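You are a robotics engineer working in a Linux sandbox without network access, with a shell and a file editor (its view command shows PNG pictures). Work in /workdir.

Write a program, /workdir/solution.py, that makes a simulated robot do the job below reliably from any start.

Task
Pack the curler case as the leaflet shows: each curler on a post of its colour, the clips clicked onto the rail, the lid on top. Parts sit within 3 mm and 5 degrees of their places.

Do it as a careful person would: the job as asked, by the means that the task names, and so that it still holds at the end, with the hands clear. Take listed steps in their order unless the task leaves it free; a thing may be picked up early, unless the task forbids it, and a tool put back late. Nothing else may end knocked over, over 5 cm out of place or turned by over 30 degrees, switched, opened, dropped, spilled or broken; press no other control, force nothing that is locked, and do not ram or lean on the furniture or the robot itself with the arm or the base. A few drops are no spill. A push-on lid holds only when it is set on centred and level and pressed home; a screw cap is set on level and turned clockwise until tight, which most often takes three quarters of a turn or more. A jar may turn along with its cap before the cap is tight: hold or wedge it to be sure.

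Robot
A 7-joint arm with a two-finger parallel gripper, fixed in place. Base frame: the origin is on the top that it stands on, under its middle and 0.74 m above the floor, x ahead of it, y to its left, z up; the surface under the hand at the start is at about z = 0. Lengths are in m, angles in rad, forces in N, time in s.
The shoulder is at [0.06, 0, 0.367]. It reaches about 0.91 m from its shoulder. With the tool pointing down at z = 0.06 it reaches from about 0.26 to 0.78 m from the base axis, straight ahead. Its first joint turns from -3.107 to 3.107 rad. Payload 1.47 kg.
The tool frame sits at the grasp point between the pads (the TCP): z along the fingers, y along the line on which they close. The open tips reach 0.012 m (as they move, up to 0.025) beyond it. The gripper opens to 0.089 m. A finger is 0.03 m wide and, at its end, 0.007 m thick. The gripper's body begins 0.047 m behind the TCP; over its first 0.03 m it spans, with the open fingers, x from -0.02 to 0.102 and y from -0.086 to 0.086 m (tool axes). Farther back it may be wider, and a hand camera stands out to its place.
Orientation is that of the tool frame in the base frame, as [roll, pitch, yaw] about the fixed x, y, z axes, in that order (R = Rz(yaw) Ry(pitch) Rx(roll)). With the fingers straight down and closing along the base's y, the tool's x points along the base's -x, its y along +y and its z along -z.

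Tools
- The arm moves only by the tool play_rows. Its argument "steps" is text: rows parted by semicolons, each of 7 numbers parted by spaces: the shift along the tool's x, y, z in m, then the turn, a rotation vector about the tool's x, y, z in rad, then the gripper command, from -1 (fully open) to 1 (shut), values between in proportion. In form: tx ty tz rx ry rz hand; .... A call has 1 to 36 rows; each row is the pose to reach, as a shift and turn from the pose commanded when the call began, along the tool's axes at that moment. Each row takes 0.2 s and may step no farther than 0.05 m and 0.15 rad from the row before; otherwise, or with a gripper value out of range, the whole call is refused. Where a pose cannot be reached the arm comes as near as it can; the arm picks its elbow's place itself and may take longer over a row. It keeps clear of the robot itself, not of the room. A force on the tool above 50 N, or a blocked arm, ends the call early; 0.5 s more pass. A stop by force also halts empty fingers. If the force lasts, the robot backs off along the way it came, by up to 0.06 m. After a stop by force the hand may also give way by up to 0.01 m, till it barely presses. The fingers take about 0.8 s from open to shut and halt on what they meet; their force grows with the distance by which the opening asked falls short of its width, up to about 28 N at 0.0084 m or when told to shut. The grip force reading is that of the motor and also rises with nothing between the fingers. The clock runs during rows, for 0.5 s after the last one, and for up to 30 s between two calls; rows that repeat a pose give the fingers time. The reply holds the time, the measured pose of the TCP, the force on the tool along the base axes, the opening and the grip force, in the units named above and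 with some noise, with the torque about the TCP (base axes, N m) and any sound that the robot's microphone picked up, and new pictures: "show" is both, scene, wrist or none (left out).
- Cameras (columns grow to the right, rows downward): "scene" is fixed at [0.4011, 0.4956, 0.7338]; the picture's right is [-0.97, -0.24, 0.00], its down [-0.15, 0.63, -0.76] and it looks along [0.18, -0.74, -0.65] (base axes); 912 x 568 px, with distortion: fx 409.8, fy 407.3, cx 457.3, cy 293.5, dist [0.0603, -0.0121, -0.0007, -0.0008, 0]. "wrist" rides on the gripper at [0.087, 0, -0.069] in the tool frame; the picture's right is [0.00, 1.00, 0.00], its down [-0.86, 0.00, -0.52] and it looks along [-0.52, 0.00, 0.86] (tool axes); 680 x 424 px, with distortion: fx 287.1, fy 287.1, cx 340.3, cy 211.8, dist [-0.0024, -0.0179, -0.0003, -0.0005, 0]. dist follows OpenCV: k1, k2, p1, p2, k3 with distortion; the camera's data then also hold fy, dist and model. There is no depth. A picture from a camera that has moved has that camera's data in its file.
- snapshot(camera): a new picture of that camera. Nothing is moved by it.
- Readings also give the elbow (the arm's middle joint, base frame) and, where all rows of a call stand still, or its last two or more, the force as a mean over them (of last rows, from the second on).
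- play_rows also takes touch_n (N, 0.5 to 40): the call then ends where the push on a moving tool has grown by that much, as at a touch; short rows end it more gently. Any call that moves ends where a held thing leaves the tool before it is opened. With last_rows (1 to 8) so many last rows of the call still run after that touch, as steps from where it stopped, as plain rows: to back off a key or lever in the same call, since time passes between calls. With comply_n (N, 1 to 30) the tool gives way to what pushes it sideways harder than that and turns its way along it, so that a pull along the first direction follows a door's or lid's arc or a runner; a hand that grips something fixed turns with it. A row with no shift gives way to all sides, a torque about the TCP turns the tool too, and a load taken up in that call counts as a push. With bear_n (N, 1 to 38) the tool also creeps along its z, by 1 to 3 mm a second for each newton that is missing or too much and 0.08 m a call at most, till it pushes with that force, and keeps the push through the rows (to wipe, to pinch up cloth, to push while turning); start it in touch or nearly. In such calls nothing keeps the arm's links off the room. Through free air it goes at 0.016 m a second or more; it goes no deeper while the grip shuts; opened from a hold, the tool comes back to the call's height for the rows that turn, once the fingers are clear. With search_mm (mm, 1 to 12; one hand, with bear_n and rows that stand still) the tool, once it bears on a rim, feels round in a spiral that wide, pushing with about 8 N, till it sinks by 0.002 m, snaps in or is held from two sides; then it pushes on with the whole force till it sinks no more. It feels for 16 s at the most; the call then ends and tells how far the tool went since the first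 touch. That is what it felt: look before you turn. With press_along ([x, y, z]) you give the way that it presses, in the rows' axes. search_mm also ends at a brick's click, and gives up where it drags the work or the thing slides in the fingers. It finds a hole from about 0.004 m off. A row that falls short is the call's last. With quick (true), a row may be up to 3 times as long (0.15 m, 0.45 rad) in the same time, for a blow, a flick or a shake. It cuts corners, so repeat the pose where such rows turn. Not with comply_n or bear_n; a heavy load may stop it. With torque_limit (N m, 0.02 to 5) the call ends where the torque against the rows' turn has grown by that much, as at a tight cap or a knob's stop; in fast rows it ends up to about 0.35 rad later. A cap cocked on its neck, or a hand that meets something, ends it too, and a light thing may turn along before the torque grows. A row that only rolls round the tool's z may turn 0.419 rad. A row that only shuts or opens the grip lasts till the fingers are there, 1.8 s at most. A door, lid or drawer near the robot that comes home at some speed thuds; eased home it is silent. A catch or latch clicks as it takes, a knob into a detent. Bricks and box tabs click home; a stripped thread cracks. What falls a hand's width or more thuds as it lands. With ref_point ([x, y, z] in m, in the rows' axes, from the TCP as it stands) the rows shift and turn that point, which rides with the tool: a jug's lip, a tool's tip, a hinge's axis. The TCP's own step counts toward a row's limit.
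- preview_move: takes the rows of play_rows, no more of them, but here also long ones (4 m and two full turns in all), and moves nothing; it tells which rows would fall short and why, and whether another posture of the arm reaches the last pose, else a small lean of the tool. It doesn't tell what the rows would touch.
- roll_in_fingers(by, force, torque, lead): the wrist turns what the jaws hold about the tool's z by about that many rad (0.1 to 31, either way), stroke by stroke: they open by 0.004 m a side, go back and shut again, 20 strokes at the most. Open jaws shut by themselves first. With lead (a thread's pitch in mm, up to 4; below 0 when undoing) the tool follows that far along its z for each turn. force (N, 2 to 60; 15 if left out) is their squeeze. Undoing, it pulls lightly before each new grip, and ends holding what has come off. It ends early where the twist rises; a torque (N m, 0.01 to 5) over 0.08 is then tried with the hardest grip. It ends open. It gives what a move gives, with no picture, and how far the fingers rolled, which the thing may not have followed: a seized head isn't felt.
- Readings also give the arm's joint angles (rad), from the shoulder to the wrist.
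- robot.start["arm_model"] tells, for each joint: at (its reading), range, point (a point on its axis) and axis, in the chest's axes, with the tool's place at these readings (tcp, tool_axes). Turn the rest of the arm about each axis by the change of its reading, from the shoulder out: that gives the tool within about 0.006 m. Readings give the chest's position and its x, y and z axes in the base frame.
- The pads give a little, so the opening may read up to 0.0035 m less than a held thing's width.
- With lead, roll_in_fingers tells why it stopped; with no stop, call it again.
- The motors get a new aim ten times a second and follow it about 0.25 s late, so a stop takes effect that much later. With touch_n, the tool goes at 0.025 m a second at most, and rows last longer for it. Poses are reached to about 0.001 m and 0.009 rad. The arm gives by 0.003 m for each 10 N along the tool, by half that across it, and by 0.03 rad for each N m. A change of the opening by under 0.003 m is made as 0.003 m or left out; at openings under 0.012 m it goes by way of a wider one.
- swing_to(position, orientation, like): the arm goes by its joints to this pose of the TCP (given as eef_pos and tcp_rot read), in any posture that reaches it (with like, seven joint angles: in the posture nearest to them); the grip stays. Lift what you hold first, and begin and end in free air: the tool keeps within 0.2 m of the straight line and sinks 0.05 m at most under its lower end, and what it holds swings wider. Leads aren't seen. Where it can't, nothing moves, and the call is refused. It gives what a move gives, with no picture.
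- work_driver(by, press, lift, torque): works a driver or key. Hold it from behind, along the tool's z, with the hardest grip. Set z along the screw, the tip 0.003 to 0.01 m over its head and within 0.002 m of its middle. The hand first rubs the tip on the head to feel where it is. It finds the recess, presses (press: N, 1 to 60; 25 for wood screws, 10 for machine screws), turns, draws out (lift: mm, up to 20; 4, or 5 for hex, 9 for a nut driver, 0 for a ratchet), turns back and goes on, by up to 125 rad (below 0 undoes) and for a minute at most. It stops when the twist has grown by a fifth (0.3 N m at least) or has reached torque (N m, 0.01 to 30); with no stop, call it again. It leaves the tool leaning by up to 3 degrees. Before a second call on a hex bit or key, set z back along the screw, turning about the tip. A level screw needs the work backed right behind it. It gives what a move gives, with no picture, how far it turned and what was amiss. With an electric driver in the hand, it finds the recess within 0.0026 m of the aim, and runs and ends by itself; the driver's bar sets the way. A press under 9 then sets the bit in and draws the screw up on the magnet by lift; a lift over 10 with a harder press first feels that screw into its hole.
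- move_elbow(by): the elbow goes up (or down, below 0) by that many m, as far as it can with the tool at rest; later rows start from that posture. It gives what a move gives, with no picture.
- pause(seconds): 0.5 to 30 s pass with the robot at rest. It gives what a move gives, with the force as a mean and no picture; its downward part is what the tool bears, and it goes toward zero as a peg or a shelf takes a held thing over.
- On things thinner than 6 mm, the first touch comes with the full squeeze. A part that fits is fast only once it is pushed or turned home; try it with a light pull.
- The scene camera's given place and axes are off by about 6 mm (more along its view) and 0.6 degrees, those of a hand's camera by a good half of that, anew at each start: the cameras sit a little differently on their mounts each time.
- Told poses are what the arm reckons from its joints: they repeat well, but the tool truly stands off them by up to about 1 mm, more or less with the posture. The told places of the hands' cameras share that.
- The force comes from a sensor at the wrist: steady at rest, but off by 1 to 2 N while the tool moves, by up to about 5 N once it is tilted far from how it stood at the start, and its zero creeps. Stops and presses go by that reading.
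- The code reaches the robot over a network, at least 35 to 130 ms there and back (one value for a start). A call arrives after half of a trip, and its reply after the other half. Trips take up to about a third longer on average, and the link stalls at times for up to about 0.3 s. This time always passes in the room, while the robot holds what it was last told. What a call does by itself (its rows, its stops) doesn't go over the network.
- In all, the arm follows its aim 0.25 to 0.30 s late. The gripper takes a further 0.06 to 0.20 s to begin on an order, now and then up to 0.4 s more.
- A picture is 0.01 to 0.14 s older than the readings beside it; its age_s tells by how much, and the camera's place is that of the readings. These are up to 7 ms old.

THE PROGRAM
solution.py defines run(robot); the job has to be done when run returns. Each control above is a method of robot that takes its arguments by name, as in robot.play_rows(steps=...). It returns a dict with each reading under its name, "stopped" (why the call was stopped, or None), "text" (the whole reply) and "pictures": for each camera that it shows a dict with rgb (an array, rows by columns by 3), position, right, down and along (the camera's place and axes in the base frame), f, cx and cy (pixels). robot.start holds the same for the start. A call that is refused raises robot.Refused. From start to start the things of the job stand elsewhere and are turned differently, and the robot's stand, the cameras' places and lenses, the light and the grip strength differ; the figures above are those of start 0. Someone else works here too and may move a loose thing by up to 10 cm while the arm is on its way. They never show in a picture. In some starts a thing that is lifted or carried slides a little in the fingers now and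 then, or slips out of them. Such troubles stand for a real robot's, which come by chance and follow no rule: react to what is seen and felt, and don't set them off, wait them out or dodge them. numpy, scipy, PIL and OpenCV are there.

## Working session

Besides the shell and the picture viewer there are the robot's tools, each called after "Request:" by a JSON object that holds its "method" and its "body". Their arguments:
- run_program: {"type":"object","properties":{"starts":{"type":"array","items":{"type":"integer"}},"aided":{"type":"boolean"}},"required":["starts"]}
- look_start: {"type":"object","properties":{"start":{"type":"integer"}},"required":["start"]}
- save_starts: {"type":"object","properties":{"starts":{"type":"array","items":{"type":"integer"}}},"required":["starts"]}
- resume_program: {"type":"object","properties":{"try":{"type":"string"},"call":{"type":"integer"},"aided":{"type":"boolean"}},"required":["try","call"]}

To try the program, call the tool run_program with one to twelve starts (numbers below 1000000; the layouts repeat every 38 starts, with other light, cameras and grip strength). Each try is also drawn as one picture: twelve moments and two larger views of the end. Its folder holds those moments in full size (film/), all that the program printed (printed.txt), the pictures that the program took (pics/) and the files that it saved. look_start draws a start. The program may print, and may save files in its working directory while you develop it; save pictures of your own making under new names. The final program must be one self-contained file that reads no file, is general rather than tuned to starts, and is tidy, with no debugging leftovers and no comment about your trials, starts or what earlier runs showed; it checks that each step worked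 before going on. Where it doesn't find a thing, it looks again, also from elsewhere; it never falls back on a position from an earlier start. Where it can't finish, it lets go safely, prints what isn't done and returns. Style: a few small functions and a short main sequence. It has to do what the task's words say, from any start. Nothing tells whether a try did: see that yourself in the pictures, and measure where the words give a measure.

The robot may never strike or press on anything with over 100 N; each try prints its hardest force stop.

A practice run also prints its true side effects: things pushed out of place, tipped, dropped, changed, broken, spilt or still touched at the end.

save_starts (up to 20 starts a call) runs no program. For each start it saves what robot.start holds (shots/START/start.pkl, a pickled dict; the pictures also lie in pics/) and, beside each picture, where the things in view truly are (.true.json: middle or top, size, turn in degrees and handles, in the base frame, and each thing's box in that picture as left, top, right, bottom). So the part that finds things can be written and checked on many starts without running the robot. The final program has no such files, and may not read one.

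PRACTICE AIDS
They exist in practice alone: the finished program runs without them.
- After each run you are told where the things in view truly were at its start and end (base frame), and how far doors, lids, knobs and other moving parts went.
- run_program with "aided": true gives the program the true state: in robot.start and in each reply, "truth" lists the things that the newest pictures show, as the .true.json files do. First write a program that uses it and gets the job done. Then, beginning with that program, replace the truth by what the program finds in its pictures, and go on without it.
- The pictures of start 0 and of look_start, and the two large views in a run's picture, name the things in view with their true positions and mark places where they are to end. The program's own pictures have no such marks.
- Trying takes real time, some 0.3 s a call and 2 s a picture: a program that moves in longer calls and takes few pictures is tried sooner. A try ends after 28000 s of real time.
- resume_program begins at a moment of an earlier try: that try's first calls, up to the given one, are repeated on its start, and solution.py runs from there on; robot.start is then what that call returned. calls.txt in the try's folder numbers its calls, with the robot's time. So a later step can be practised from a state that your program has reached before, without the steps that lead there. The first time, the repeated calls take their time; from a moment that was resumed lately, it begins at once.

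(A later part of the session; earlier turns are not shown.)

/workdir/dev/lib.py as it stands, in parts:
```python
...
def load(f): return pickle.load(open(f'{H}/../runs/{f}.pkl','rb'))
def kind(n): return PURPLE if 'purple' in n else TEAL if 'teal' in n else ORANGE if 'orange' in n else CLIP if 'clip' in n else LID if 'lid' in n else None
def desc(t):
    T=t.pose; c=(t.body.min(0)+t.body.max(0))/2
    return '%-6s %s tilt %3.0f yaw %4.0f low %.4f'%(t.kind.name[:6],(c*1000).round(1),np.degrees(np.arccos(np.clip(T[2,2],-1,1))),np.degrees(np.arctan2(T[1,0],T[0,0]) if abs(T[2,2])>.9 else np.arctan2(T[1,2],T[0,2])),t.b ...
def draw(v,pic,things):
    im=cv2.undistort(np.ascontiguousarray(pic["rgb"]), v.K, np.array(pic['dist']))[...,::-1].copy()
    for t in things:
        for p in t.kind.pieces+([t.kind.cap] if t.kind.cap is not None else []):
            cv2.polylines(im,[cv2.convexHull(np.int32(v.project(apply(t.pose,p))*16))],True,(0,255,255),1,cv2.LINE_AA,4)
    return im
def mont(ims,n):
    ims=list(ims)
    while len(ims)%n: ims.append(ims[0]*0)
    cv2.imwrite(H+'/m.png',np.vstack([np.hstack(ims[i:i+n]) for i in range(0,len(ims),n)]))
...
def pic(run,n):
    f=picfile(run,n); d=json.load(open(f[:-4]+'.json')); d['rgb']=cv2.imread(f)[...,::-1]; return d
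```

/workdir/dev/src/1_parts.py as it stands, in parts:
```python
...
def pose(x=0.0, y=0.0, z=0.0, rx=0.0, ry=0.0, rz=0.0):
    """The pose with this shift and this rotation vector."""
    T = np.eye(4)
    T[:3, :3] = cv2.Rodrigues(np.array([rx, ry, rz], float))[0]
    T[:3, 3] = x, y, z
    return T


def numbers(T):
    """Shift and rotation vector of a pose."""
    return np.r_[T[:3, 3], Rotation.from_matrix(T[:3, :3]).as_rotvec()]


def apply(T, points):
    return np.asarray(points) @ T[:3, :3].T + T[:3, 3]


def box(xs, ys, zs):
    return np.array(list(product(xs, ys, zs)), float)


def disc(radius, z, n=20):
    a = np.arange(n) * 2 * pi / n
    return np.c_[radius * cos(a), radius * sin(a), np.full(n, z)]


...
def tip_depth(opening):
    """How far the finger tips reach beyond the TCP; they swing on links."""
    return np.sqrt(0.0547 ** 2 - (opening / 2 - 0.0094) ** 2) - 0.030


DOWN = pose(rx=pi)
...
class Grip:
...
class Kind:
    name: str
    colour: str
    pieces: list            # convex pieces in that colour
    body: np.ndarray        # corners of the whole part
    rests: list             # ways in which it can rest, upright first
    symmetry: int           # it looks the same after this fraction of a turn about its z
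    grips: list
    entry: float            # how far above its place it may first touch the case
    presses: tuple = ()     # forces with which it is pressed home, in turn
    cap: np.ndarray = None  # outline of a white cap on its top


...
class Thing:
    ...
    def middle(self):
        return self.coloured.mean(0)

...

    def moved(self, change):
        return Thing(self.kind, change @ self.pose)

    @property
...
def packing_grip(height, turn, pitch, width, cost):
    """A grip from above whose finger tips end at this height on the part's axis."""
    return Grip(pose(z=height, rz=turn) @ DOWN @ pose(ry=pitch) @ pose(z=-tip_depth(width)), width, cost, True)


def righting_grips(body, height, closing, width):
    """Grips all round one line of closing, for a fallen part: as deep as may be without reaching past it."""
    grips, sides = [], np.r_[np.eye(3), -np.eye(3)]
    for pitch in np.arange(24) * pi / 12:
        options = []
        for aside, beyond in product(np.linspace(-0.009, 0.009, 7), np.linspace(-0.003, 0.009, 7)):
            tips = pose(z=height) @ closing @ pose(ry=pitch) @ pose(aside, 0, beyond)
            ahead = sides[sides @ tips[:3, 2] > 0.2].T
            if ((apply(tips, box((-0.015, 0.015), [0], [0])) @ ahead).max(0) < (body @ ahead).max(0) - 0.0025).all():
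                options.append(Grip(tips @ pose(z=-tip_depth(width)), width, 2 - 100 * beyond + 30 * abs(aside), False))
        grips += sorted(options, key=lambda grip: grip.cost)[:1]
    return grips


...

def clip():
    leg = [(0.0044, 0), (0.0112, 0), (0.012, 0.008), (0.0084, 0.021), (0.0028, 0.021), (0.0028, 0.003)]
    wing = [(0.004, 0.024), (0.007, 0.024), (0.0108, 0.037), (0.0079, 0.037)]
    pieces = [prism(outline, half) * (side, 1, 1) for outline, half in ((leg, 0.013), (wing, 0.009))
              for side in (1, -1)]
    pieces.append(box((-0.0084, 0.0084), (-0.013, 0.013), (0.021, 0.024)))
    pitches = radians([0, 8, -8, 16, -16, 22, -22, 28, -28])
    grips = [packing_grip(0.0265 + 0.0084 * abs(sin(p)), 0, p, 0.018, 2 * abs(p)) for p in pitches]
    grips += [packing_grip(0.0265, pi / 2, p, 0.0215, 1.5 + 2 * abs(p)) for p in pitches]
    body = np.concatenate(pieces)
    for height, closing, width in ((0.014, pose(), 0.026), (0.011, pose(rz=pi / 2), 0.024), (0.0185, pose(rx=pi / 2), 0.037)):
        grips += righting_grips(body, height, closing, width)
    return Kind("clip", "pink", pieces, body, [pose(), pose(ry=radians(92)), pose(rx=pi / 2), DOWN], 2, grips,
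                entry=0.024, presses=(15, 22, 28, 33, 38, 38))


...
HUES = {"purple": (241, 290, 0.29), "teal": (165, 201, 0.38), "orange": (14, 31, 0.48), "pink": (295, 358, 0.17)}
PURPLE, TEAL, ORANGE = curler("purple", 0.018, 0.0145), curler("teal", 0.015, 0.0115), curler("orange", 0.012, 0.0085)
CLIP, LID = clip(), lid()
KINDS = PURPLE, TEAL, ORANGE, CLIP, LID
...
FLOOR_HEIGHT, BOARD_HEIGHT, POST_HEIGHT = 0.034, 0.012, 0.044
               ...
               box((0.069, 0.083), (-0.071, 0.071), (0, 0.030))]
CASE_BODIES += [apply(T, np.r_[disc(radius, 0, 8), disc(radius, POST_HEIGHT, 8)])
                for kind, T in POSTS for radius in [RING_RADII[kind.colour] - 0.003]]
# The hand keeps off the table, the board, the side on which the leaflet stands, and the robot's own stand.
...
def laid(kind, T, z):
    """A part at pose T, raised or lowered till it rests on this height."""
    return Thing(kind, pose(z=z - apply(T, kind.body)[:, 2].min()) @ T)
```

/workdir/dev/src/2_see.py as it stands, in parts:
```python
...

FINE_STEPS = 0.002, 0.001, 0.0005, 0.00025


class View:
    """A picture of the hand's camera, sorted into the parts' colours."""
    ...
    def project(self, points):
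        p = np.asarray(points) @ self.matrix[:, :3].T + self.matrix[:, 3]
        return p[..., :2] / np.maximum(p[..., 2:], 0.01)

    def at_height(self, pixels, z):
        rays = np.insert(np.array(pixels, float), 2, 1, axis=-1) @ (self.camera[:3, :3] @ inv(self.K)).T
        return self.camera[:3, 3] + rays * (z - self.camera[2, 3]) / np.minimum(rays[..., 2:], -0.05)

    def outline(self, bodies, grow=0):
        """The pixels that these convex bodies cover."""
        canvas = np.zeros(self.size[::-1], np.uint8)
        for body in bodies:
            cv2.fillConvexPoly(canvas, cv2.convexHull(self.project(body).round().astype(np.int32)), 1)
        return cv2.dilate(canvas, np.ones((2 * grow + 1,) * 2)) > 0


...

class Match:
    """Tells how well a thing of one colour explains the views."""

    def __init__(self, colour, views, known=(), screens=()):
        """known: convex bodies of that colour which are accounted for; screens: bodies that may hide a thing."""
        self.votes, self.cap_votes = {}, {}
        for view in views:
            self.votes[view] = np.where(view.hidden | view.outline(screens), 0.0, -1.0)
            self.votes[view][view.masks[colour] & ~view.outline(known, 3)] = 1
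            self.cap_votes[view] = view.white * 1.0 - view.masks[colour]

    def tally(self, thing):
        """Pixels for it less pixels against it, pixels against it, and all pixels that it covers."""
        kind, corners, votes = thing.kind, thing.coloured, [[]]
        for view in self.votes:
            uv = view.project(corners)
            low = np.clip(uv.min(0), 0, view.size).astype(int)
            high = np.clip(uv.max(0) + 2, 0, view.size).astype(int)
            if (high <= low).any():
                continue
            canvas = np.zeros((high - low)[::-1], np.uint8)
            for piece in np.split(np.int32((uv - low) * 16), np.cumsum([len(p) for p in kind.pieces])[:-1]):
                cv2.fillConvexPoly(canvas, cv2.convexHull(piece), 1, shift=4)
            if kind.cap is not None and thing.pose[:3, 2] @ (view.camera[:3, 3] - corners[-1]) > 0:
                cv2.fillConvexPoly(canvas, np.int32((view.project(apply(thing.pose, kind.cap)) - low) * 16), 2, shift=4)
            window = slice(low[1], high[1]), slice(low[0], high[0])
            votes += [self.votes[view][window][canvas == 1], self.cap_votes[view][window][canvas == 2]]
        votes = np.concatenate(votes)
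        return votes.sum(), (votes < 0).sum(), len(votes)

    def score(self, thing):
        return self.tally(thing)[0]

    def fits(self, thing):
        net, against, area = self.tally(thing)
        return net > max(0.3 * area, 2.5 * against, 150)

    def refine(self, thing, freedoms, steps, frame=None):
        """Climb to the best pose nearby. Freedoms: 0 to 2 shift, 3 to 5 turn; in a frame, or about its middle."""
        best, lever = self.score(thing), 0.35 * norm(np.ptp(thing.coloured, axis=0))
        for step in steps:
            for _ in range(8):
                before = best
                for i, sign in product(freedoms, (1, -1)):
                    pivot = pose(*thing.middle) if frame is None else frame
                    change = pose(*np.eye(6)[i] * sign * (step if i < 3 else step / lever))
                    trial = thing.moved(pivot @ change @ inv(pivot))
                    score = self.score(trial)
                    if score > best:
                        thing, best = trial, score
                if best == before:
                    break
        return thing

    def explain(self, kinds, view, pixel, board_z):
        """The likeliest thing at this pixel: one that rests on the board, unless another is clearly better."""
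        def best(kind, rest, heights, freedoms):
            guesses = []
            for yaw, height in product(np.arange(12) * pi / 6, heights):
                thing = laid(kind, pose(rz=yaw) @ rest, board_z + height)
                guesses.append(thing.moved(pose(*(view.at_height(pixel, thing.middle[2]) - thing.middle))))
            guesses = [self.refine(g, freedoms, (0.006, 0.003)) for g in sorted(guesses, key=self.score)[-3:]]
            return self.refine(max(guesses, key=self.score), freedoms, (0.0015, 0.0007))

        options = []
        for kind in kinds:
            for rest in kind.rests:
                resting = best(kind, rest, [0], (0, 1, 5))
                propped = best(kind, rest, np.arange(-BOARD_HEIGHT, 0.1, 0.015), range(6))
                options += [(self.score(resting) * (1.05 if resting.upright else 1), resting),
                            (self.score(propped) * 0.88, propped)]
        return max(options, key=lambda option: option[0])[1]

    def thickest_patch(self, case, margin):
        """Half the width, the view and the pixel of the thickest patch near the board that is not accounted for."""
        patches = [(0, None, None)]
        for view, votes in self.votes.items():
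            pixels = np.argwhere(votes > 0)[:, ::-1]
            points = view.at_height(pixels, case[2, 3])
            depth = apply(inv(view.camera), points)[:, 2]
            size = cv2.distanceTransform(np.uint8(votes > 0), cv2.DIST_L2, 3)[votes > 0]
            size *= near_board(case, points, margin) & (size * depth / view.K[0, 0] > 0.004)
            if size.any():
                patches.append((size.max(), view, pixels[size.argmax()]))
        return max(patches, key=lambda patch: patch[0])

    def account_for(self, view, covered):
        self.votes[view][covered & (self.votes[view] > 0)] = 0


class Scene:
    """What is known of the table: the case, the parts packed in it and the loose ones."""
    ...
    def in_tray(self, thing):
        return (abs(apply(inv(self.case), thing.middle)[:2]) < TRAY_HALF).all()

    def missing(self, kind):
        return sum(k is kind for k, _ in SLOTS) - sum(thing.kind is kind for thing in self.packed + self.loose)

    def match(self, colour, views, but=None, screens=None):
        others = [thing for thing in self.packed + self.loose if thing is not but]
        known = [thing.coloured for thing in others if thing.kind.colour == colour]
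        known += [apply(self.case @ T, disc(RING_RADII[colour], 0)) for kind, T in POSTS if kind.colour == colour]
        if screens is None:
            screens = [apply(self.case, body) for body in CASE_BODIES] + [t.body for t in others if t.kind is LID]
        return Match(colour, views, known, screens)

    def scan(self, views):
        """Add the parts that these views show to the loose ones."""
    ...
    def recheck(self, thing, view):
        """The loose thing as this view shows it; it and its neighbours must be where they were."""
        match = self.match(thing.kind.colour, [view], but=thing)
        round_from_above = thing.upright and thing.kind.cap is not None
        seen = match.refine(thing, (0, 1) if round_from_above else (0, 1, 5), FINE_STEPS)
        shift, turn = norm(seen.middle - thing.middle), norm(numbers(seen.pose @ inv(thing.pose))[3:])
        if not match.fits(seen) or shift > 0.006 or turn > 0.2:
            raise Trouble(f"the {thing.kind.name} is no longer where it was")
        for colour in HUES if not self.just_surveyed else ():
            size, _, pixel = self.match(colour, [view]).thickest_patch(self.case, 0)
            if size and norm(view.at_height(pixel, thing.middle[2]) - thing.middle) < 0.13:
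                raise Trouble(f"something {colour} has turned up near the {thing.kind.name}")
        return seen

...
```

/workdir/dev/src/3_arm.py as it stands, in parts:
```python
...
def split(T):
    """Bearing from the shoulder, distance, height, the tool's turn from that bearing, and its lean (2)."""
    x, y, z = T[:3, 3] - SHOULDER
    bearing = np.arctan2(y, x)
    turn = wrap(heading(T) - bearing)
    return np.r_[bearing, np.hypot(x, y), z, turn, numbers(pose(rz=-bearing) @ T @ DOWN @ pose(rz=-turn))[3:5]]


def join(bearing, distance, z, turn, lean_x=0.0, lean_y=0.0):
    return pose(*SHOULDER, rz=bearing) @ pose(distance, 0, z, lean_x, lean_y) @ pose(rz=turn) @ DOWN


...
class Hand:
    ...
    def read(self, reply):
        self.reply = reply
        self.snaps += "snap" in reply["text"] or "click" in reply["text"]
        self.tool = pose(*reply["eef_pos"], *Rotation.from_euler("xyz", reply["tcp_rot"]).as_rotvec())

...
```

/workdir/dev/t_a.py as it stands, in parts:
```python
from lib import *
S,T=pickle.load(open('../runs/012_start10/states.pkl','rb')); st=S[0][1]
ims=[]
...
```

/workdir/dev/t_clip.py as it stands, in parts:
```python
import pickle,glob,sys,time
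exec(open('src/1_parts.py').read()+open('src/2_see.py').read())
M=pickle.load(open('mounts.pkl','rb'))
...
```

View /workdir/dev/m.png

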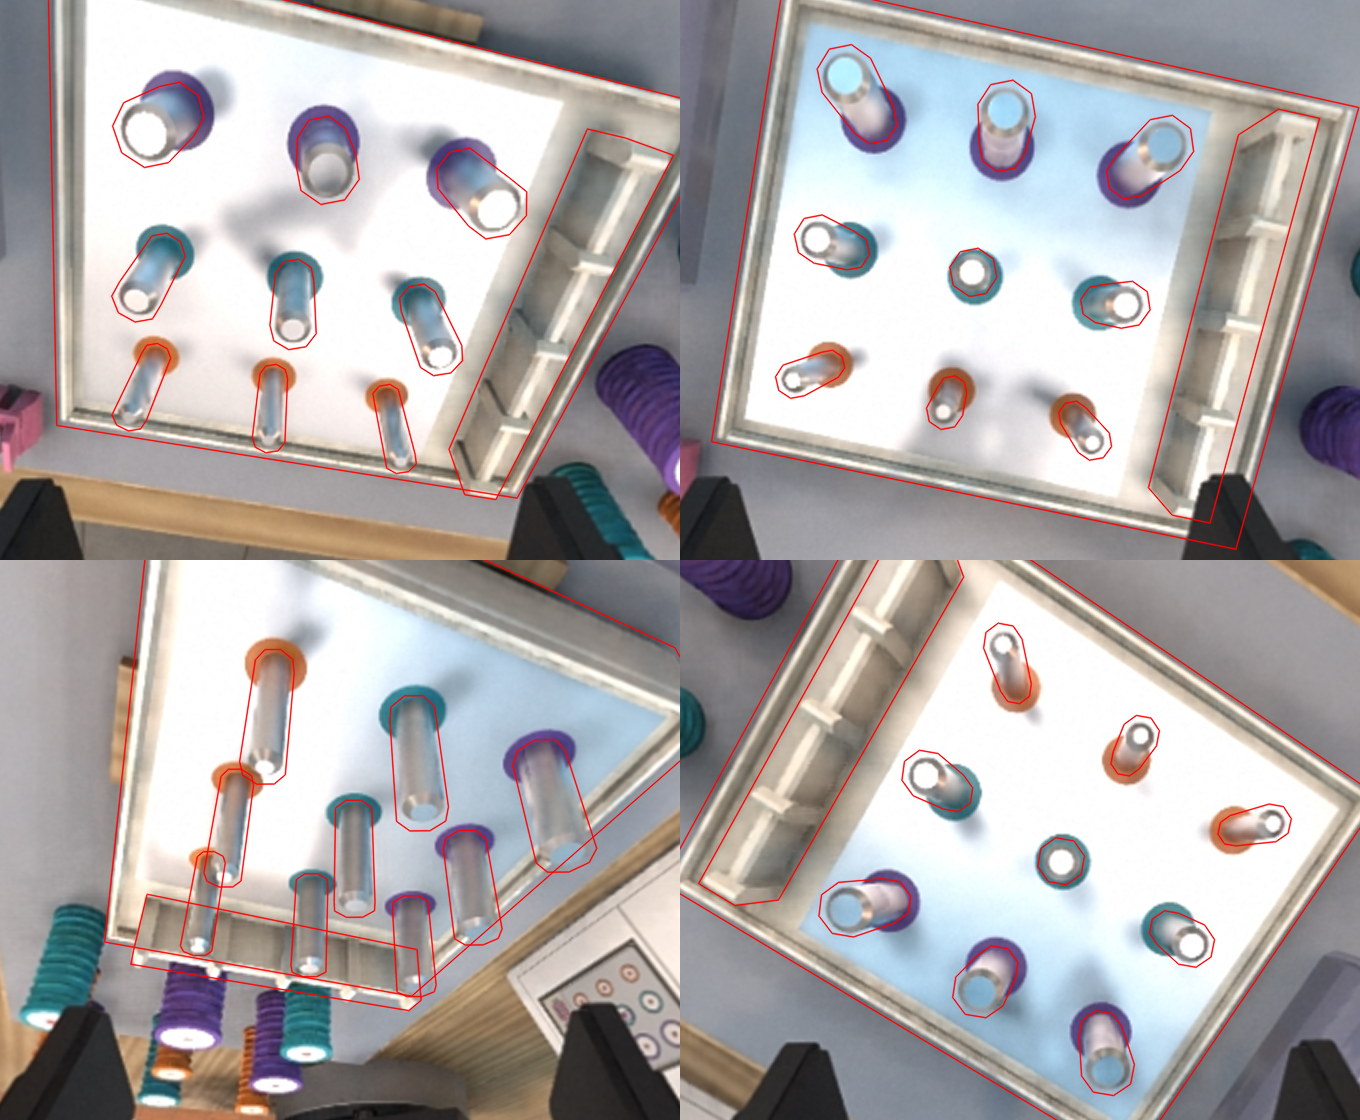

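```bash
cd /workdir; grep -n "SCAN" runs/012_start13/log.txt | cut -c1-70 | head -8;  grep -n "SCAN" runs/012_start11/log.txt | cut -c1-70 | head -8; grep -B8 -m1 '!! recheck' runs/012_start7/log.txt | cut -c1-160; cd dev; cat > crop.py <<'E'
from lib import *
# crop.py cols zoom half run x y z n1 n2 ... [run x y z n...]
cols,zoom,half=int(sys.argv[1]),float(sys.argv[2]),int(sys.argv[3]); a=sys.argv[4:]; ims=[]
while a:
    if '_' in a[0]: run=a[0]; P=np.array(a[1:4],float)/1000; a=a[4:]; mount=pickle.load(open(f'../runs/{run}/states.pkl','rb'))[0][0][1]['mount']; continue
    n=int(a.pop(0)); p=pic(run,n); v=View(p,mount); im=draw(v,p,[]); c=v.project(P)
    im=cv2.resize(cv2.getRectSubPix(im,(2*half,2*half),tuple(map(float,c))),None,fx=zoom,fy=zoom,interpolation=cv2.INTER_CUBIC)
    cv2.putText(im,str(n),(3,14),0,.5,(0,255,255)); ims.append(im)
mont(ims,cols)
E
```

```text
38:SCAN 11s views [8, 9, 10, 11, 12, 13] missing [0, 0, 0, 0, 0] 
87:SCAN 10s views [16, 17, 18, 19, 20, 21] missing [0, 0, 0, 0, 0] 
110:SCAN 1s views [22, 23, 24] missing [0, 0, 0, 0, 0] 
133:SCAN 0s views [25, 26, 27] missing [0, 0, 0, 0, 0] 
158:SCAN 0s views [28, 29, 30] missing [0, 0, 0, 0, 0] 
255:SCAN 1s views [42, 43, 44] missing [0, 0, 0, 0, 0] 
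299:SCAN 1s views [48, 49, 50] missing [0, 0, 0, 0, 0] 
348:SCAN 1s views [54, 55, 56] missing [0, 0, 0, 0, 0] 
38:SCAN 11s views [8, 9, 10, 11, 12, 13] missing [0, 0, 0, 0, 0] 
296:SCAN 4s views [48, 49, 50, 51, 52, 53] missing [0, 0, 0, 0, 0] 
313:SCAN 0s views [54, 55, 56] missing [0, 0, 0, 0, 0] 
352:SCAN 1s views [60, 61, 62] missing [0, 0, 0, 0, 0] 
391:SCAN 1s views [66, 67, 68] missing [0, 0, 0, 0, 0] 
427:SCAN 4s views [70, 71, 72, 73, 74, 75] missing [0, 0, 0, 0, 0] 
442:SCAN 0s views [76, 77, 78] missing [0, 0, 0, 0, 0] 
    c206 t413 r22  [ 659.9 -205.4  155.8] F [0.1, -0.1, -0.1] gap 0.0257 j [-0.45  1.4   0.33  1.02  1.32] 
    c207 t415 r7  [ 696.5 -230.7  155.9] F [0.1, 0.0, 0.2] gap 0.0257 j [-0.51  1.15  0.47  1.12  1.84] mean force: [0.18, 0.02, 0.04]
    c208 t417 swing  [ 696.4 -230.9  196.1] F [0.2, 0.1, 0.2] gap 0.0257 j [-0.03  1.13  0.02  1.14  2.04] 
    c209 t418 r4  [ 697.  -231.4  157. ] F [0.1, 0.1, 0.1] gap 0.0257 j [-0.03  1.16  0.03  1.06  2.04] mean force: [0.3, -0.13, -0.17]
  look 50
  RECHECK clip   [ 694.6 -231.1   30.3] tilt 0.0 yaw -129.8  ERR [-1.4 -2.1 -0.7] true tilt 0 yaw 135.0 shift 2.0
    c211 t422 r5 {'touch_n': 6} [ 694.6 -231.1   83. ] F [0.0, -0.1, 0.0] gap 0.0257 j [-0.01  1.18  0.02  0.93  1.91] mean force: [0.04, -0.05, 0.1]
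  look 51
!! recheck Trouble: the clip is no longer where it was
```

```bash
cd /workdir/dev; python crop.py 6 1.8 62 012_start13 342 105 30 42 43 44 012_start13 356 -47 30 48 49 50 54 55 56 012_start13 273 -98 27 25 26 27 012_start7 696 -229 31 8 9 12 13 50 51; grep -m1 -A14 SCAN ../runs/012_start7/log.txt | grep clip
```

```text
      clip   [ 736.8 -272.1   30.3] tilt 0.0 yaw 133.9  ERR [-0.2 -2.1 -0.7] true tilt 0 yaw 135.0
      clip   [ 777.7 -313.3   30.3] tilt 0.0 yaw 133.9  ERR [-0.3 -2.3 -0.7] true tilt 0 yaw 135.0
      clip   [ 696.6 -231.1   30.3] tilt 0.0 yaw -137.7  ERR [ 0.6 -2.1 -0.7] true tilt 0 yaw 135.0
      clip   [ 656.  -190.2   30.3] tilt 0.0 yaw -46.1  ERR [ 1.  -2.2 -0.7] true tilt 0 yaw 135.0
```

View /workdir/dev/m.png

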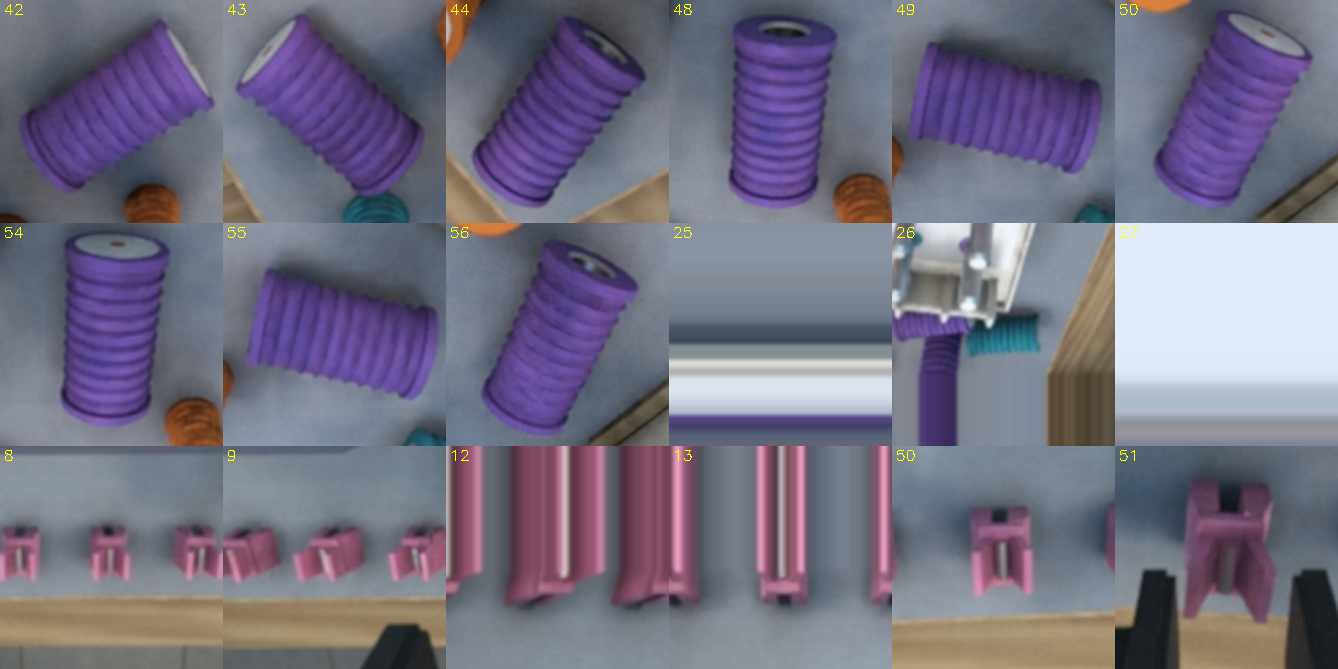

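```bash
cd /workdir/dev; cp -r src /workdir/dev/src_012; python - <<'E'
import pickle
S,T=pickle.load(open('../runs/012_start10/states.pkl','rb'))
for x in T[23]:
    if x.get('tilt',0)>5: print(x)
p='src/1_parts.py'; s=open(p).read()
s=s.replace('''    cap: np.ndarray = None  # outline of a white cap on its top
''','''    faces: tuple = ()       # outlines of flat faces that are not in its colour, anticlockwise from outside
''')
s=s.replace('''    def moved(self, change):
        return Thing(self.kind, change @ self.pose)
''','''    def moved(self, change, frame=np.eye(4)):
        return Thing(self.kind, frame @ change @ inv(frame) @ self.pose)
''')
a=s.index("def righting_grips"); b=s.index("def clip()")
s=s[:a]+'''def righting_grips(body, heights, closing, width):
    """Grips all round one line of closing, deep and shallow, that do not reach past the part; best height first."""
    grips, sides = [], np.r_[np.eye(3), -np.eye(3)]
    offsets = sorted(box(np.linspace(-0.009, 0.009, 7), [0], np.linspace(-0.003, 0.009, 7)),
                     key=lambda offset: 0.3 * abs(offset[0]) - offset[2])
    edges = np.array(offsets)[:, None] + box((-0.015, 0.015), [0], [0])
    for height, pitch in product(heights, np.arange(24) * pi / 12):
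        frame = pose(z=height) @ closing @ pose(ry=pitch)
        ahead = sides[sides @ frame[:3, 2] > 0.2].T
        fit = edges[((apply(frame, edges) @ ahead).max(1) < (body @ ahead).max(0) - 0.0025).all(1)].mean(1)
        for aside, _, beyond in {*map(tuple, fit[:1]), *map(tuple, fit[fit[:, 2] < 0.0035][:1])}:
            cost = 2 - 100 * beyond + 30 * abs(aside) + 60 * abs(height - heights[0])
            grips.append(Grip(frame @ pose(aside, 0, beyond - tip_depth(width)), width, cost, False))
    return grips


def curler(colour, radius):
    body, width = np.r_[disc(radius, 0), disc(radius, 0.066)], 2 * radius + 0.001
    grips = [packing_grip(0.036, 0, radians(p), width, abs(p) / 15) for p in (0, -6, -12, -18, 10, 20, 30)]
    grips += righting_grips(body, [0.04, *np.arange(0.007, 0.06, 0.004)], pose(), width)
    grips += righting_grips(body, [0.033], pose(rx=pi / 2), 0.066)
    cap, hole = disc(radius - 0.0035, 0.066), disc(radius / 2, 0)[::-1]
    return Kind(colour + " curler", colour, [body], body, [pose(), pose(ry=pi / 2), DOWN], 24, grips,
                entry=0.048, faces=(cap, hole))


'''+s[b:]
s=s.replace('''    for height, closing, width in ((0.014, pose(), 0.026), (0.011, pose(rz=pi / 2), 0.024), (0.0185, pose(rx=pi / 2), 0.037)):
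        grips += righting_grips(body, height, closing, width)
''','''    grips += righting_grips(body, (0.014, 0.009, 0.019), pose(), 0.026)
    grips += righting_grips(body, (0.011,), pose(rz=pi / 2), 0.024)
    grips += righting_grips(body, (0.0185,), pose(rx=pi / 2), 0.037)
''')
s=s.replace('curler("purple", 0.018, 0.0145), curler("teal", 0.015, 0.0115), curler("orange", 0.012, 0.0085)','curler("purple", 0.018), curler("teal", 0.015), curler("orange", 0.012)')
s=s.replace("RING_RADII[kind.colour] - 0.003]]","RING_RADII[kind.colour] - 0.004]]")
s=s.replace("np.r_[disc(radius, 0, 8), disc(radius, POST_HEIGHT, 8)]","np.r_[disc(radius, 0, 12), disc(radius, POST_HEIGHT, 12)]")
open(p,'w').write(s)

p='src/2_see.py'; s=open(p).read()
s=s.replace('''FINE_STEPS = 0.002, 0.001, 0.0005, 0.00025
''','''COARSE_STEPS, FINE_STEPS = (0.006, 0.003), (0.002, 0.001, 0.0005, 0.00025)
FLAT, FREE = (0, 1, 5), range(6)
TURNS = [pose(0, 0, 0, *turn) for turn in Rotation.random(200, random_state=0).as_rotvec()]
QUARTER_TURNS = [pose(0, 0, 0, *turn) for turn in Rotation.create_group("O").as_rotvec()]
''')
a=s.index("class Match"); b=s.index("    def thickest_patch")
s=s[:a]+'''class Match:
    """Tells how well a thing of one colour explains the views."""

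    def __init__(self, colour, views, known=(), screens=()):
        """known: convex bodies of that colour which are accounted for; screens: bodies that may hide a thing."""
        self.votes, self.face_votes = {}, {}
        for view in views:
            self.votes[view] = np.where(view.hidden | view.outline(screens), -0.25, -1.0)
            self.votes[view][view.masks[colour]] = 1 - view.outline(known, 3)[view.masks[colour]]
            self.face_votes[view] = view.white * 0.5 - view.masks[colour]

    def tally(self, thing):
        """The votes of all pixels that it would cover."""
        corners, votes = thing.coloured, [[]]
        faces = [apply(thing.pose, face) for face in thing.kind.faces]
        normals = [np.cross(face[1] - face[0], face[2] - face[0]) for face in faces]
        for view in self.votes:
            uv = view.project(corners)
            low = np.clip(uv.min(0), 0, view.size).astype(int)
            high = np.clip(uv.max(0) + 2, 0, view.size).astype(int)
            if (high <= low).any():
                continue
            canvas = np.zeros((high - low)[::-1], np.uint8)
            for piece in np.split(np.int32((uv - low) * 16), np.cumsum([len(p) for p in thing.kind.pieces])[:-1]):
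                cv2.fillConvexPoly(canvas, cv2.convexHull(piece), 1, shift=4)
            for face, normal in zip(faces, normals):
                if normal @ (view.camera[:3, 3] - face[0]) > 0:
                    cv2.fillConvexPoly(canvas, np.int32((view.project(face) - low) * 16), 2, shift=4)
            window = slice(low[1], high[1]), slice(low[0], high[0])
            votes += [self.votes[view][window][canvas == 1], self.face_votes[view][window][canvas == 2]]
        return np.concatenate(votes)

    def score(self, thing):
        return self.tally(thing).sum()

    def fits(self, thing):
        votes = self.tally(thing)
        return (votes > 0).sum() > max(0.15 * len(votes), 3.5 * (votes == -1).sum(), 150)

    def refine(self, thing, freedoms, steps, frame=None):
        """Climb to the best pose nearby. Freedoms: 0 to 2 shift, 3 to 5 turn; in a frame, or about its middle."""
        best, lever = self.score(thing), 0.35 * norm(np.ptp(thing.coloured, axis=0))
        for step in steps:
            for _ in range(8):
                before = best
                for i, sign in product(freedoms, (1, -1)):
                    change = pose(*np.eye(6)[i] * sign * (step if i < 3 else step / lever))
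                    trial = thing.moved(change, pose(*thing.middle) if frame is None else frame)
                    score = self.score(trial)
                    if score > best:
                        thing, best = trial, score
                if best == before:
                    break
        return thing

    def best_of(self, things, count, freedoms, steps):
        likeliest = sorted(things, key=self.score)[-count:]
        return max((self.refine(thing, freedoms, steps) for thing in likeliest), key=self.score)

    def resting(self, kind, rest, view, pixel, z):
        """The likeliest pose, at this pixel, of a part that rests on the board in this way."""
        things = [laid(kind, pose(rz=i * pi / 6) @ rest, z) for i in range(12)]
        things = [thing.moved(pose(*view.at_height(pixel, thing.middle[2]) - thing.middle)) for thing in things]
        thing = self.best_of(things, 3, FLAT, COARSE_STEPS)
        twins = [thing.moved(pose(rz=i * pi / 2), pose(*thing.middle)) for i in range(4)]
        return self.best_of(twins, 4, FLAT, (0.003, 0.0015, 0.0007))

    def propped(self, kind, view, pixel, z):
        """The likeliest pose, at this pixel, of a part that may lie anyhow."""
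        things = [Thing(kind, turn) for turn in TURNS[:12]]
        things = [thing.moved(pose(*view.at_height(pixel, z + height) - thing.middle))
                  for thing, height in product(things, np.arange(0, 0.13, 0.008))]
        thing = self.best_of(things, 3, FREE, COARSE_STEPS)
        thing = self.best_of([thing.moved(turn, pose(*thing.middle)) for turn in [pose(), *TURNS]], 6, FREE, COARSE_STEPS)
        axes = pose(*thing.middle - thing.pose[:3, 3]) @ thing.pose
        thing = self.best_of([thing.moved(turn, axes) for turn in QUARTER_TURNS], 12, FREE, (0.003, 0.0015))
        for turn in TURNS[:6]:
            thing = self.refine(thing, FREE, (0.0015, 0.0007), pose(*thing.middle) @ turn @ pose(0.02))
        return thing

    def explain(self, kinds, view, pixel, z):
        """The likeliest thing at this pixel: one that rests on the board, unless another is clearly better."""
        thing = max((self.resting(kind, rest, view, pixel, z) for kind in kinds for rest in kind.rests),
                    key=lambda thing: self.score(thing) * (1.03 if thing.upright else 1))
        bar = 1.12 * self.score(thing)
        if self.fits(thing) and self.score(self.refine(thing, FREE, (0.003, 0.0015))) < bar:
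            return thing
        propped = max((self.propped(kind, view, pixel, z) for kind in kinds), key=self.score)
        return propped if self.score(propped) > bar else thing

'''+s[b:]
s=s.replace("round_from_above = thing.upright and thing.kind.cap is not None","round_from_above = thing.upright and thing.kind.faces")
s=s.replace("(0, 1) if round_from_above else (0, 1, 5)","(0, 1) if round_from_above else FLAT")
open(p,'w').write(s)
s=open('lib.py').read().replace("t.kind.pieces+([t.kind.cap] if t.kind.cap is not None else [])","t.kind.pieces+list(t.kind.faces)")
s+='''
BYNAME={k.name:k for k in KINDS}
def states(run): return pickle.load(open(f'{H}/../runs/{run}/states.pkl','rb'))
def scene_of(st):
    sc=Scene(st['case']); sc.packed=[Thing(BYNAME[n],T) for n,T in st['packed']]; sc.loose=[Thing(BYNAME[n],T) for n,T in st['loose']]; sc.failed=list(st['failed']); return sc
def err(t,truth):
    b=t.kind.body; c=apply(t.pose,(b.min(0)+b.max(0))/2); tr=[x for x in truth if kind(x['name']) is t.kind]
    if not tr: return '?'
    x=min(tr,key=lambda x:norm(c-x['centre']))
    return 'ERR %s true tilt %s yaw %s'%(((c-x['centre'])*1000).round(1),x['tilt'],x['yaw'])
class FakeHand:
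    model=pickle.load(open(H+'/../shots/2/start.pkl','rb'))['arm_model']
'''
open('lib.py','w').write(s)
E
cat > t_b.py <<'E'
from lib import *
def test(run,ns,only=None):
    S,T=states(run); st=[s for n,s in S if s['look']<ns[0]][-1]; sc=scene_of(st); sc.loose=[]
    vs=[View(pic(run,n),st['mount']) for n in ns]; t0=time.time(); sc.scan(vs); print(run,ns,'%.0fs'%(time.time()-t0),[sc.missing(k) for k in KINDS])
    tr=sum((T[n] for n in ns),[])
    for t in sc.loose:
        if not t.upright or t.kind is CLIP and only is None: print('  ',desc(t),err(t,tr))
print([len(k.grips) for k in KINDS])
test('012_start7',[8,9,10,11,12,13])
test('012_start10',[39,40,41,42,43,44],1)
test('012_start10',[39,40,41,42,43,44,45,46,47],1)
test('012_start10',[58,59,60],1)
test('012_start10',[71,72,73],1)
test('012_start13',[42,43,44],1)
test('012_start13',[48,49,50],1)
E
python t_b.py
```

```text
{'name': 'large purple curler', 'centre': [0.447, -0.19, 0.083], 'size': [0.038, 0.036, 0.066], 'yaw': 82.0, 'tilt': 39, 'foot_top_z': [0.041, 0.125]}
[729, 701, 669, 194, 7]
012_start7 [8, 9, 10, 11, 12, 13] 6s [0, 0, 0, 0, 0]
   lid    [ 605.4 -356.5  136.9] tilt 152 yaw  -67 low 0.0450 ERR [-7.  12.7 68.9] true tilt 0 yaw 135.0
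   clip   [ 736.8 -272.1   30.3] tilt   0 yaw  132 low 0.0118 ERR [-0.2 -2.1 -0.7] true tilt 0 yaw 135.0
   clip   [ 778.4 -313.3   30.3] tilt   0 yaw  134 low 0.0118 ERR [ 0.4 -2.3 -0.7] true tilt 0 yaw 135.0
   clip   [ 696.6 -231.1   30.3] tilt   0 yaw  -50 low 0.0118 ERR [ 0.6 -2.1 -0.7] true tilt 0 yaw 135.0
   clip   [ 656.  -189.5   30.3] tilt   0 yaw  -48 low 0.0118 ERR [ 1.  -1.5 -0.7] true tilt 0 yaw 135.0
012_start10 [39, 40, 41, 42, 43, 44] 7s [0, 0, 0, 0, 0]
   purple [ 448.5 -189.9   83.6] tilt 142 yaw   25 low 0.0465 ERR [1.5 0.1 0.6] true tilt 39 yaw 82.0
   teal c [463.9 -17.4  26. ] tilt  90 yaw  164 low 0.0110 ERR [-2.1  0.6 -1. ] true tilt 90 yaw -106.0
012_start10 [39, 40, 41, 42, 43, 44, 45, 46, 47] 11s [0, 0, 0, 0, 0]
   purple [ 447.4 -189.    83.7] tilt  39 yaw -155 low 0.0468 ERR [0.4 1.  0.7] true tilt 39 yaw 82.0
   teal c [463.9 -17.4  26. ] tilt  90 yaw  163 low 0.0110 ERR [-2.1  0.6 -1. ] true tilt 90 yaw -106.0
012_start10 [58, 59, 60] 5s [0, 1, 0, 0, 0]
   purple [ 447.  -192.6   67.4] tilt 108 yaw   37 low 0.0400 ERR [ -0.   -2.6 -15.6] true tilt 39 yaw 82.0
   teal c [458.3 -13.4  26. ] tilt  90 yaw  158 low 0.0110 ERR [-7.7  4.6 -1. ] true tilt 90 yaw -106.0
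012_start10 [71, 72, 73] 4s [0, 1, 0, 0, 0]
   purple [ 446.8 -188.6   82.4] tilt  38 yaw -155 low 0.0454 ERR [-0.2  1.4 -0.6] true tilt 39 yaw 82.0
   teal c [463.3 -16.4  26. ] tilt  90 yaw  164 low 0.0110 ERR [-2.7  1.6 -1. ] true tilt 90 yaw -106.0
   orange [231.3  15.9  44. ] tilt 180 yaw  100 low 0.0110 ERR [-5.7  3.9 -1. ] true tilt 0 yaw 135.0
012_start13 [42, 43, 44] 2s [0, 0, 0, 4, 1]
   purple [343.1 106.5  30.3] tilt  90 yaw   66 low 0.0123 ERR [ 1.1 -0.5  0.3] true tilt 90 yaw -23.0
   teal c [272.1 -99.1  27.3] tilt  90 yaw -116 low 0.0123 ERR [1.1 0.9 0.3] true tilt 90 yaw -27.0
012_start13 [48, 49, 50] 2s [0, 0, 0, 3, 1]
   purple [356.7 -47.2  30.3] tilt  90 yaw   67 low 0.0123 ERR [ 0.7 -0.2  0.3] true tilt 90 yaw -23.0
   teal c [271.8 -99.8  27.3] tilt  90 yaw -118 low 0.0123 ERR [0.8 0.2 0.3] true tilt 90 yaw -27.0
   clip   [ 671.5 -205.4   30.8] tilt 180 yaw  -60 low 0.0123 ERR [ 16.5 -17.4  -0.2] true tilt 0 yaw 135.0
```

```bash
cd /workdir/dev; cat > t_c.py <<'E'
from lib import *
run='012_start10'; S,T=states(run)
def one(ns):
    st=[s for n,s in S if s['look']<ns[0]][-1]; sc=scene_of(st); sc.loose=[t for t in sc.loose if not sc.in_tray(t)]
    vs=[View(pic(run,n),st['mount']) for n in ns]; m=sc.match('purple',vs)
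    size,view,px=m.thickest_patch(sc.case,.07); t0=time.time(); t=m.propped(PURPLE,view,px,sc.board_z); print(ns,desc(t),m.score(t),'%.1fs'%(time.time()-t0))
    return sc,m,vs,t
_,_,_,good=one([71,72,73])
for ns in ([22,23,24],[45,46,47],[58,59,60],[84,85,86],[39,40,41,42,43,44],[16,17,18,19,20,21]):
    sc,m,vs,t=one(ns); g=m.refine(good,FREE,FINE_STEPS); print('   good',desc(g),m.score(g))
    if ns[0]==58: mont([draw(v,pic(run,n),[t,g]) for v,n in zip(vs,ns)]+[cv2.cvtColor(np.uint8(m.votes[v]*120+128),cv2.COLOR_GRAY2BGR) for v in vs[:1]],2)
E
python t_c.py
```

```text
[71, 72, 73] purple [ 446.8 -188.6   82.4] tilt  38 yaw -155 low 0.0454 8382.75 0.7s
[22, 23, 24] purple [ 447.  -188.4   82.4] tilt  38 yaw -155 low 0.0453 8701.75 0.8s
   good purple [ 447.1 -188.6   82.4] tilt  38 yaw -155 low 0.0454 8704.25
[45, 46, 47] purple [ 446.7 -188.7   82.3] tilt  38 yaw -155 low 0.0453 8330.25 0.8s
   good purple [ 446.8 -188.6   82.7] tilt  38 yaw -155 low 0.0456 8347.75
[58, 59, 60] purple [ 447.  -192.6   67.4] tilt 108 yaw   37 low 0.0400 5785.0 0.7s
   good purple [ 446.8 -188.8   82.4] tilt  38 yaw -155 low 0.0454 8649.5
[84, 85, 86] purple [ 446.9 -188.3   82.6] tilt  38 yaw -155 low 0.0455 8728.5 0.8s
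   good purple [ 446.8 -188.6   82.4] tilt  37 yaw -154 low 0.0453 8731.75
[39, 40, 41, 42, 43, 44] purple [ 448.5 -189.9   83.6] tilt 142 yaw   25 low 0.0465 13063.0 1.0s
   good purple [ 447.8 -190.1   84.4] tilt  39 yaw -156 low 0.0475 14551.25
[16, 17, 18, 19, 20, 21] purple [ 448.  -189.5   84.2] tilt  39 yaw -156 low 0.0472 14622.25 1.3s
   good purple [ 447.3 -189.6   84.4] tilt  38 yaw -154 low 0.0474 14599.25
```

```bash
cd /workdir/dev; python - <<'E'
p='src/2_see.py'; s=open(p).read()
a=s.index("    def propped"); b=s.index("    def thickest_patch")
s=s[:a]+'''    def propped(self, kind, view, pixel, z):
        """The likeliest pose, at this pixel, of a part that may lie anyhow; the lid keeps its handle up."""
        turns = [pose(rz=i * pi / 6) for i in range(6)] if kind is LID else TURNS
        things = [thing.moved(pose(*view.at_height(pixel, z + height) - thing.middle))
                  for thing in (Thing(kind, turn) for turn in turns[:12]) for height in np.arange(0, 0.17, 0.008)]
        thing = self.best_of(things, 3, FREE, COARSE_STEPS)
        for turns in () if kind is LID else (TURNS, QUARTER_TURNS, QUARTER_TURNS):
            axes = pose(*thing.middle - thing.pose[:3, 3]) @ thing.pose
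            things = [self.refine(thing.moved(turn, axes), (0, 1, 2), (0.005,)) for turn in turns]
            thing = self.best_of([thing, *things], 10, FREE, (0.004, 0.002))
            for turn in TURNS[:4]:
                thing = self.refine(thing, FREE, (0.0015,), pose(*thing.middle) @ turn @ pose(0.02))
        return self.refine(thing, FREE, FINE_STEPS)

    def explain(self, kinds, view, pixel, z):
        """The likeliest thing at this pixel: one that rests on the board, unless another is clearly better."""
        thing = max((self.resting(kind, rest, view, pixel, z) for kind in kinds for rest in kind.rests),
                    key=lambda thing: self.score(thing) * (1.03 if thing.upright else 1))
        bar = self.score(thing) * (1.3 if thing.kind is LID else 1.12)
        if self.fits(thing) and self.score(self.refine(thing, FREE, (0.003, 0.0015))) < bar:
            return thing
        propped = max((self.propped(kind, view, pixel, z) for kind in kinds), key=self.score)
        return propped if self.score(propped) > bar else thing

'''+s[b:]
s=s.replace("Rotation.random(200,","Rotation.random(60,")
open(p,'w').write(s)
E
python t_c.py; cat > t_d.py <<'E'
from lib import *
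for run in ('012_start7','012_start8','012_start10','012_start11','012_start13','012_start14','011_start2')[:6]:
    S,T=states(run); st=S[1][1]; sc=scene_of(st); vs=[View(pic(run,n),st['mount']) for n in range(8,14)]; out=[]
    for t in sc.loose:
        m=sc.match(t.kind.colour,vs,but=t); t=m.refine(t,FLAT,FINE_STEPS); f=m.refine(t,FREE,(.003,.0015)); out.append('%s %.2f'%(t.kind.name[0],m.score(f)/m.score(t)))
    print(run,(numbers(st['mount'])*1000).round(1),(st['case'][:3,3]*1000).round(1),' '.join(out))
E
python t_d.py
```

```text
[71, 72, 73] purple [ 447.1 -188.7   82.4] tilt  38 yaw -155 low 0.0453 8398.75 1.7s
[22, 23, 24] purple [ 446.9 -188.4   82.4] tilt  38 yaw -155 low 0.0454 8701.25 2.0s
   good purple [ 446.8 -188.7   82.4] tilt  38 yaw -155 low 0.0453 8708.25
[45, 46, 47] purple [ 446.7 -188.5   82.1] tilt  38 yaw -154 low 0.0451 8339.0 1.8s
   good purple [ 446.8 -188.7   82.4] tilt  38 yaw -155 low 0.0453 8357.0
[58, 59, 60] purple [ 447.2 -188.4   82.8] tilt  39 yaw -154 low 0.0458 8624.25 1.6s
   good purple [ 446.8 -188.7   82.4] tilt  38 yaw -155 low 0.0453 8649.75
[84, 85, 86] purple [ 447.1 -188.6   82.5] tilt  38 yaw -155 low 0.0455 8731.0 1.8s
   good purple [ 446.8 -188.7   82.6] tilt  38 yaw -155 low 0.0456 8736.0
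[39, 40, 41, 42, 43, 44] purple [ 447.6 -189.8   84.8] tilt  38 yaw -155 low 0.0477 14563.75 3.2s
   good purple [ 447.3 -189.7   84.4] tilt  38 yaw -155 low 0.0473 14529.25
[16, 17, 18, 19, 20, 21] purple [ 448.  -189.8   84.4] tilt  39 yaw -156 low 0.0474 14628.0 3.2s
   good purple [ 447.6 -189.7   84.4] tilt  39 yaw -155 low 0.0474 14630.0
012_start7 [-2.8 -1.7  4.3  1.8  1.7  0.9] [ 473.7 -171.1   45.8] p 1.00 p 1.00 p 1.00 l 1.00 t 1.00 t 1.00 t 1.00 o 1.00 o 1.00 o 1.00 c 1.01 c 1.00 c 1.00 c 1.01
012_start8 [ 0.2  0.7  6.4 -0.   1.6  1.3] [ 474.1 -169.2   45.5] p 1.00 p 1.00 p 1.01 l 1.00 t 1.00 t 1.00 t 1.00 o 1.00 o 1.00 o 1.00 c 1.00 c 1.01 c 1.00 c 1.01
012_start10 [ 2.2  0.6 -4.7  1.2  1.5  1. ] [ 473.9 -168.    45. ] p 1.02 p 1.02 p 1.05 l 1.00 t 1.04 t 1.00 t 1.06 o 1.04 o 1.02 o 1.03 c 1.00 c 1.00 c 1.00 c 1.00
012_start11 [0.2 1.8 0.7 0.6 0.5 0.3] [ 474.1 -169.1   46.5] p 1.00 p 1.00 p 1.01 l 1.00 t 1.00 t 1.00 t 1.01 o 1.00 o 1.00 o 1.00 c 1.01 c 1.01 c 1.00 c 1.00
012_start13 [-1.4 -1.2  5.4  0.9 -0.1  0.1] [ 475.  -169.7   46.3] p 1.00 p 1.00 p 1.01 l 1.00 t 1.00 t 1.00 t 1.00 o 1.00 o 1.00 o 1.00 c 1.00 c 1.01 c 1.01 c 1.00
012_start14 [-0.4 -3.1 -5.4  0.1  0.2  0.1] [ 474.3 -168.9   46.6] p 1.00 p 1.00 p 1.00 l 1.00 t 1.00 t 1.00 t 1.01 o 1.00 o 1.00 o 1.00 c 1.01 c 1.01 c 1.00 c 1.00
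```

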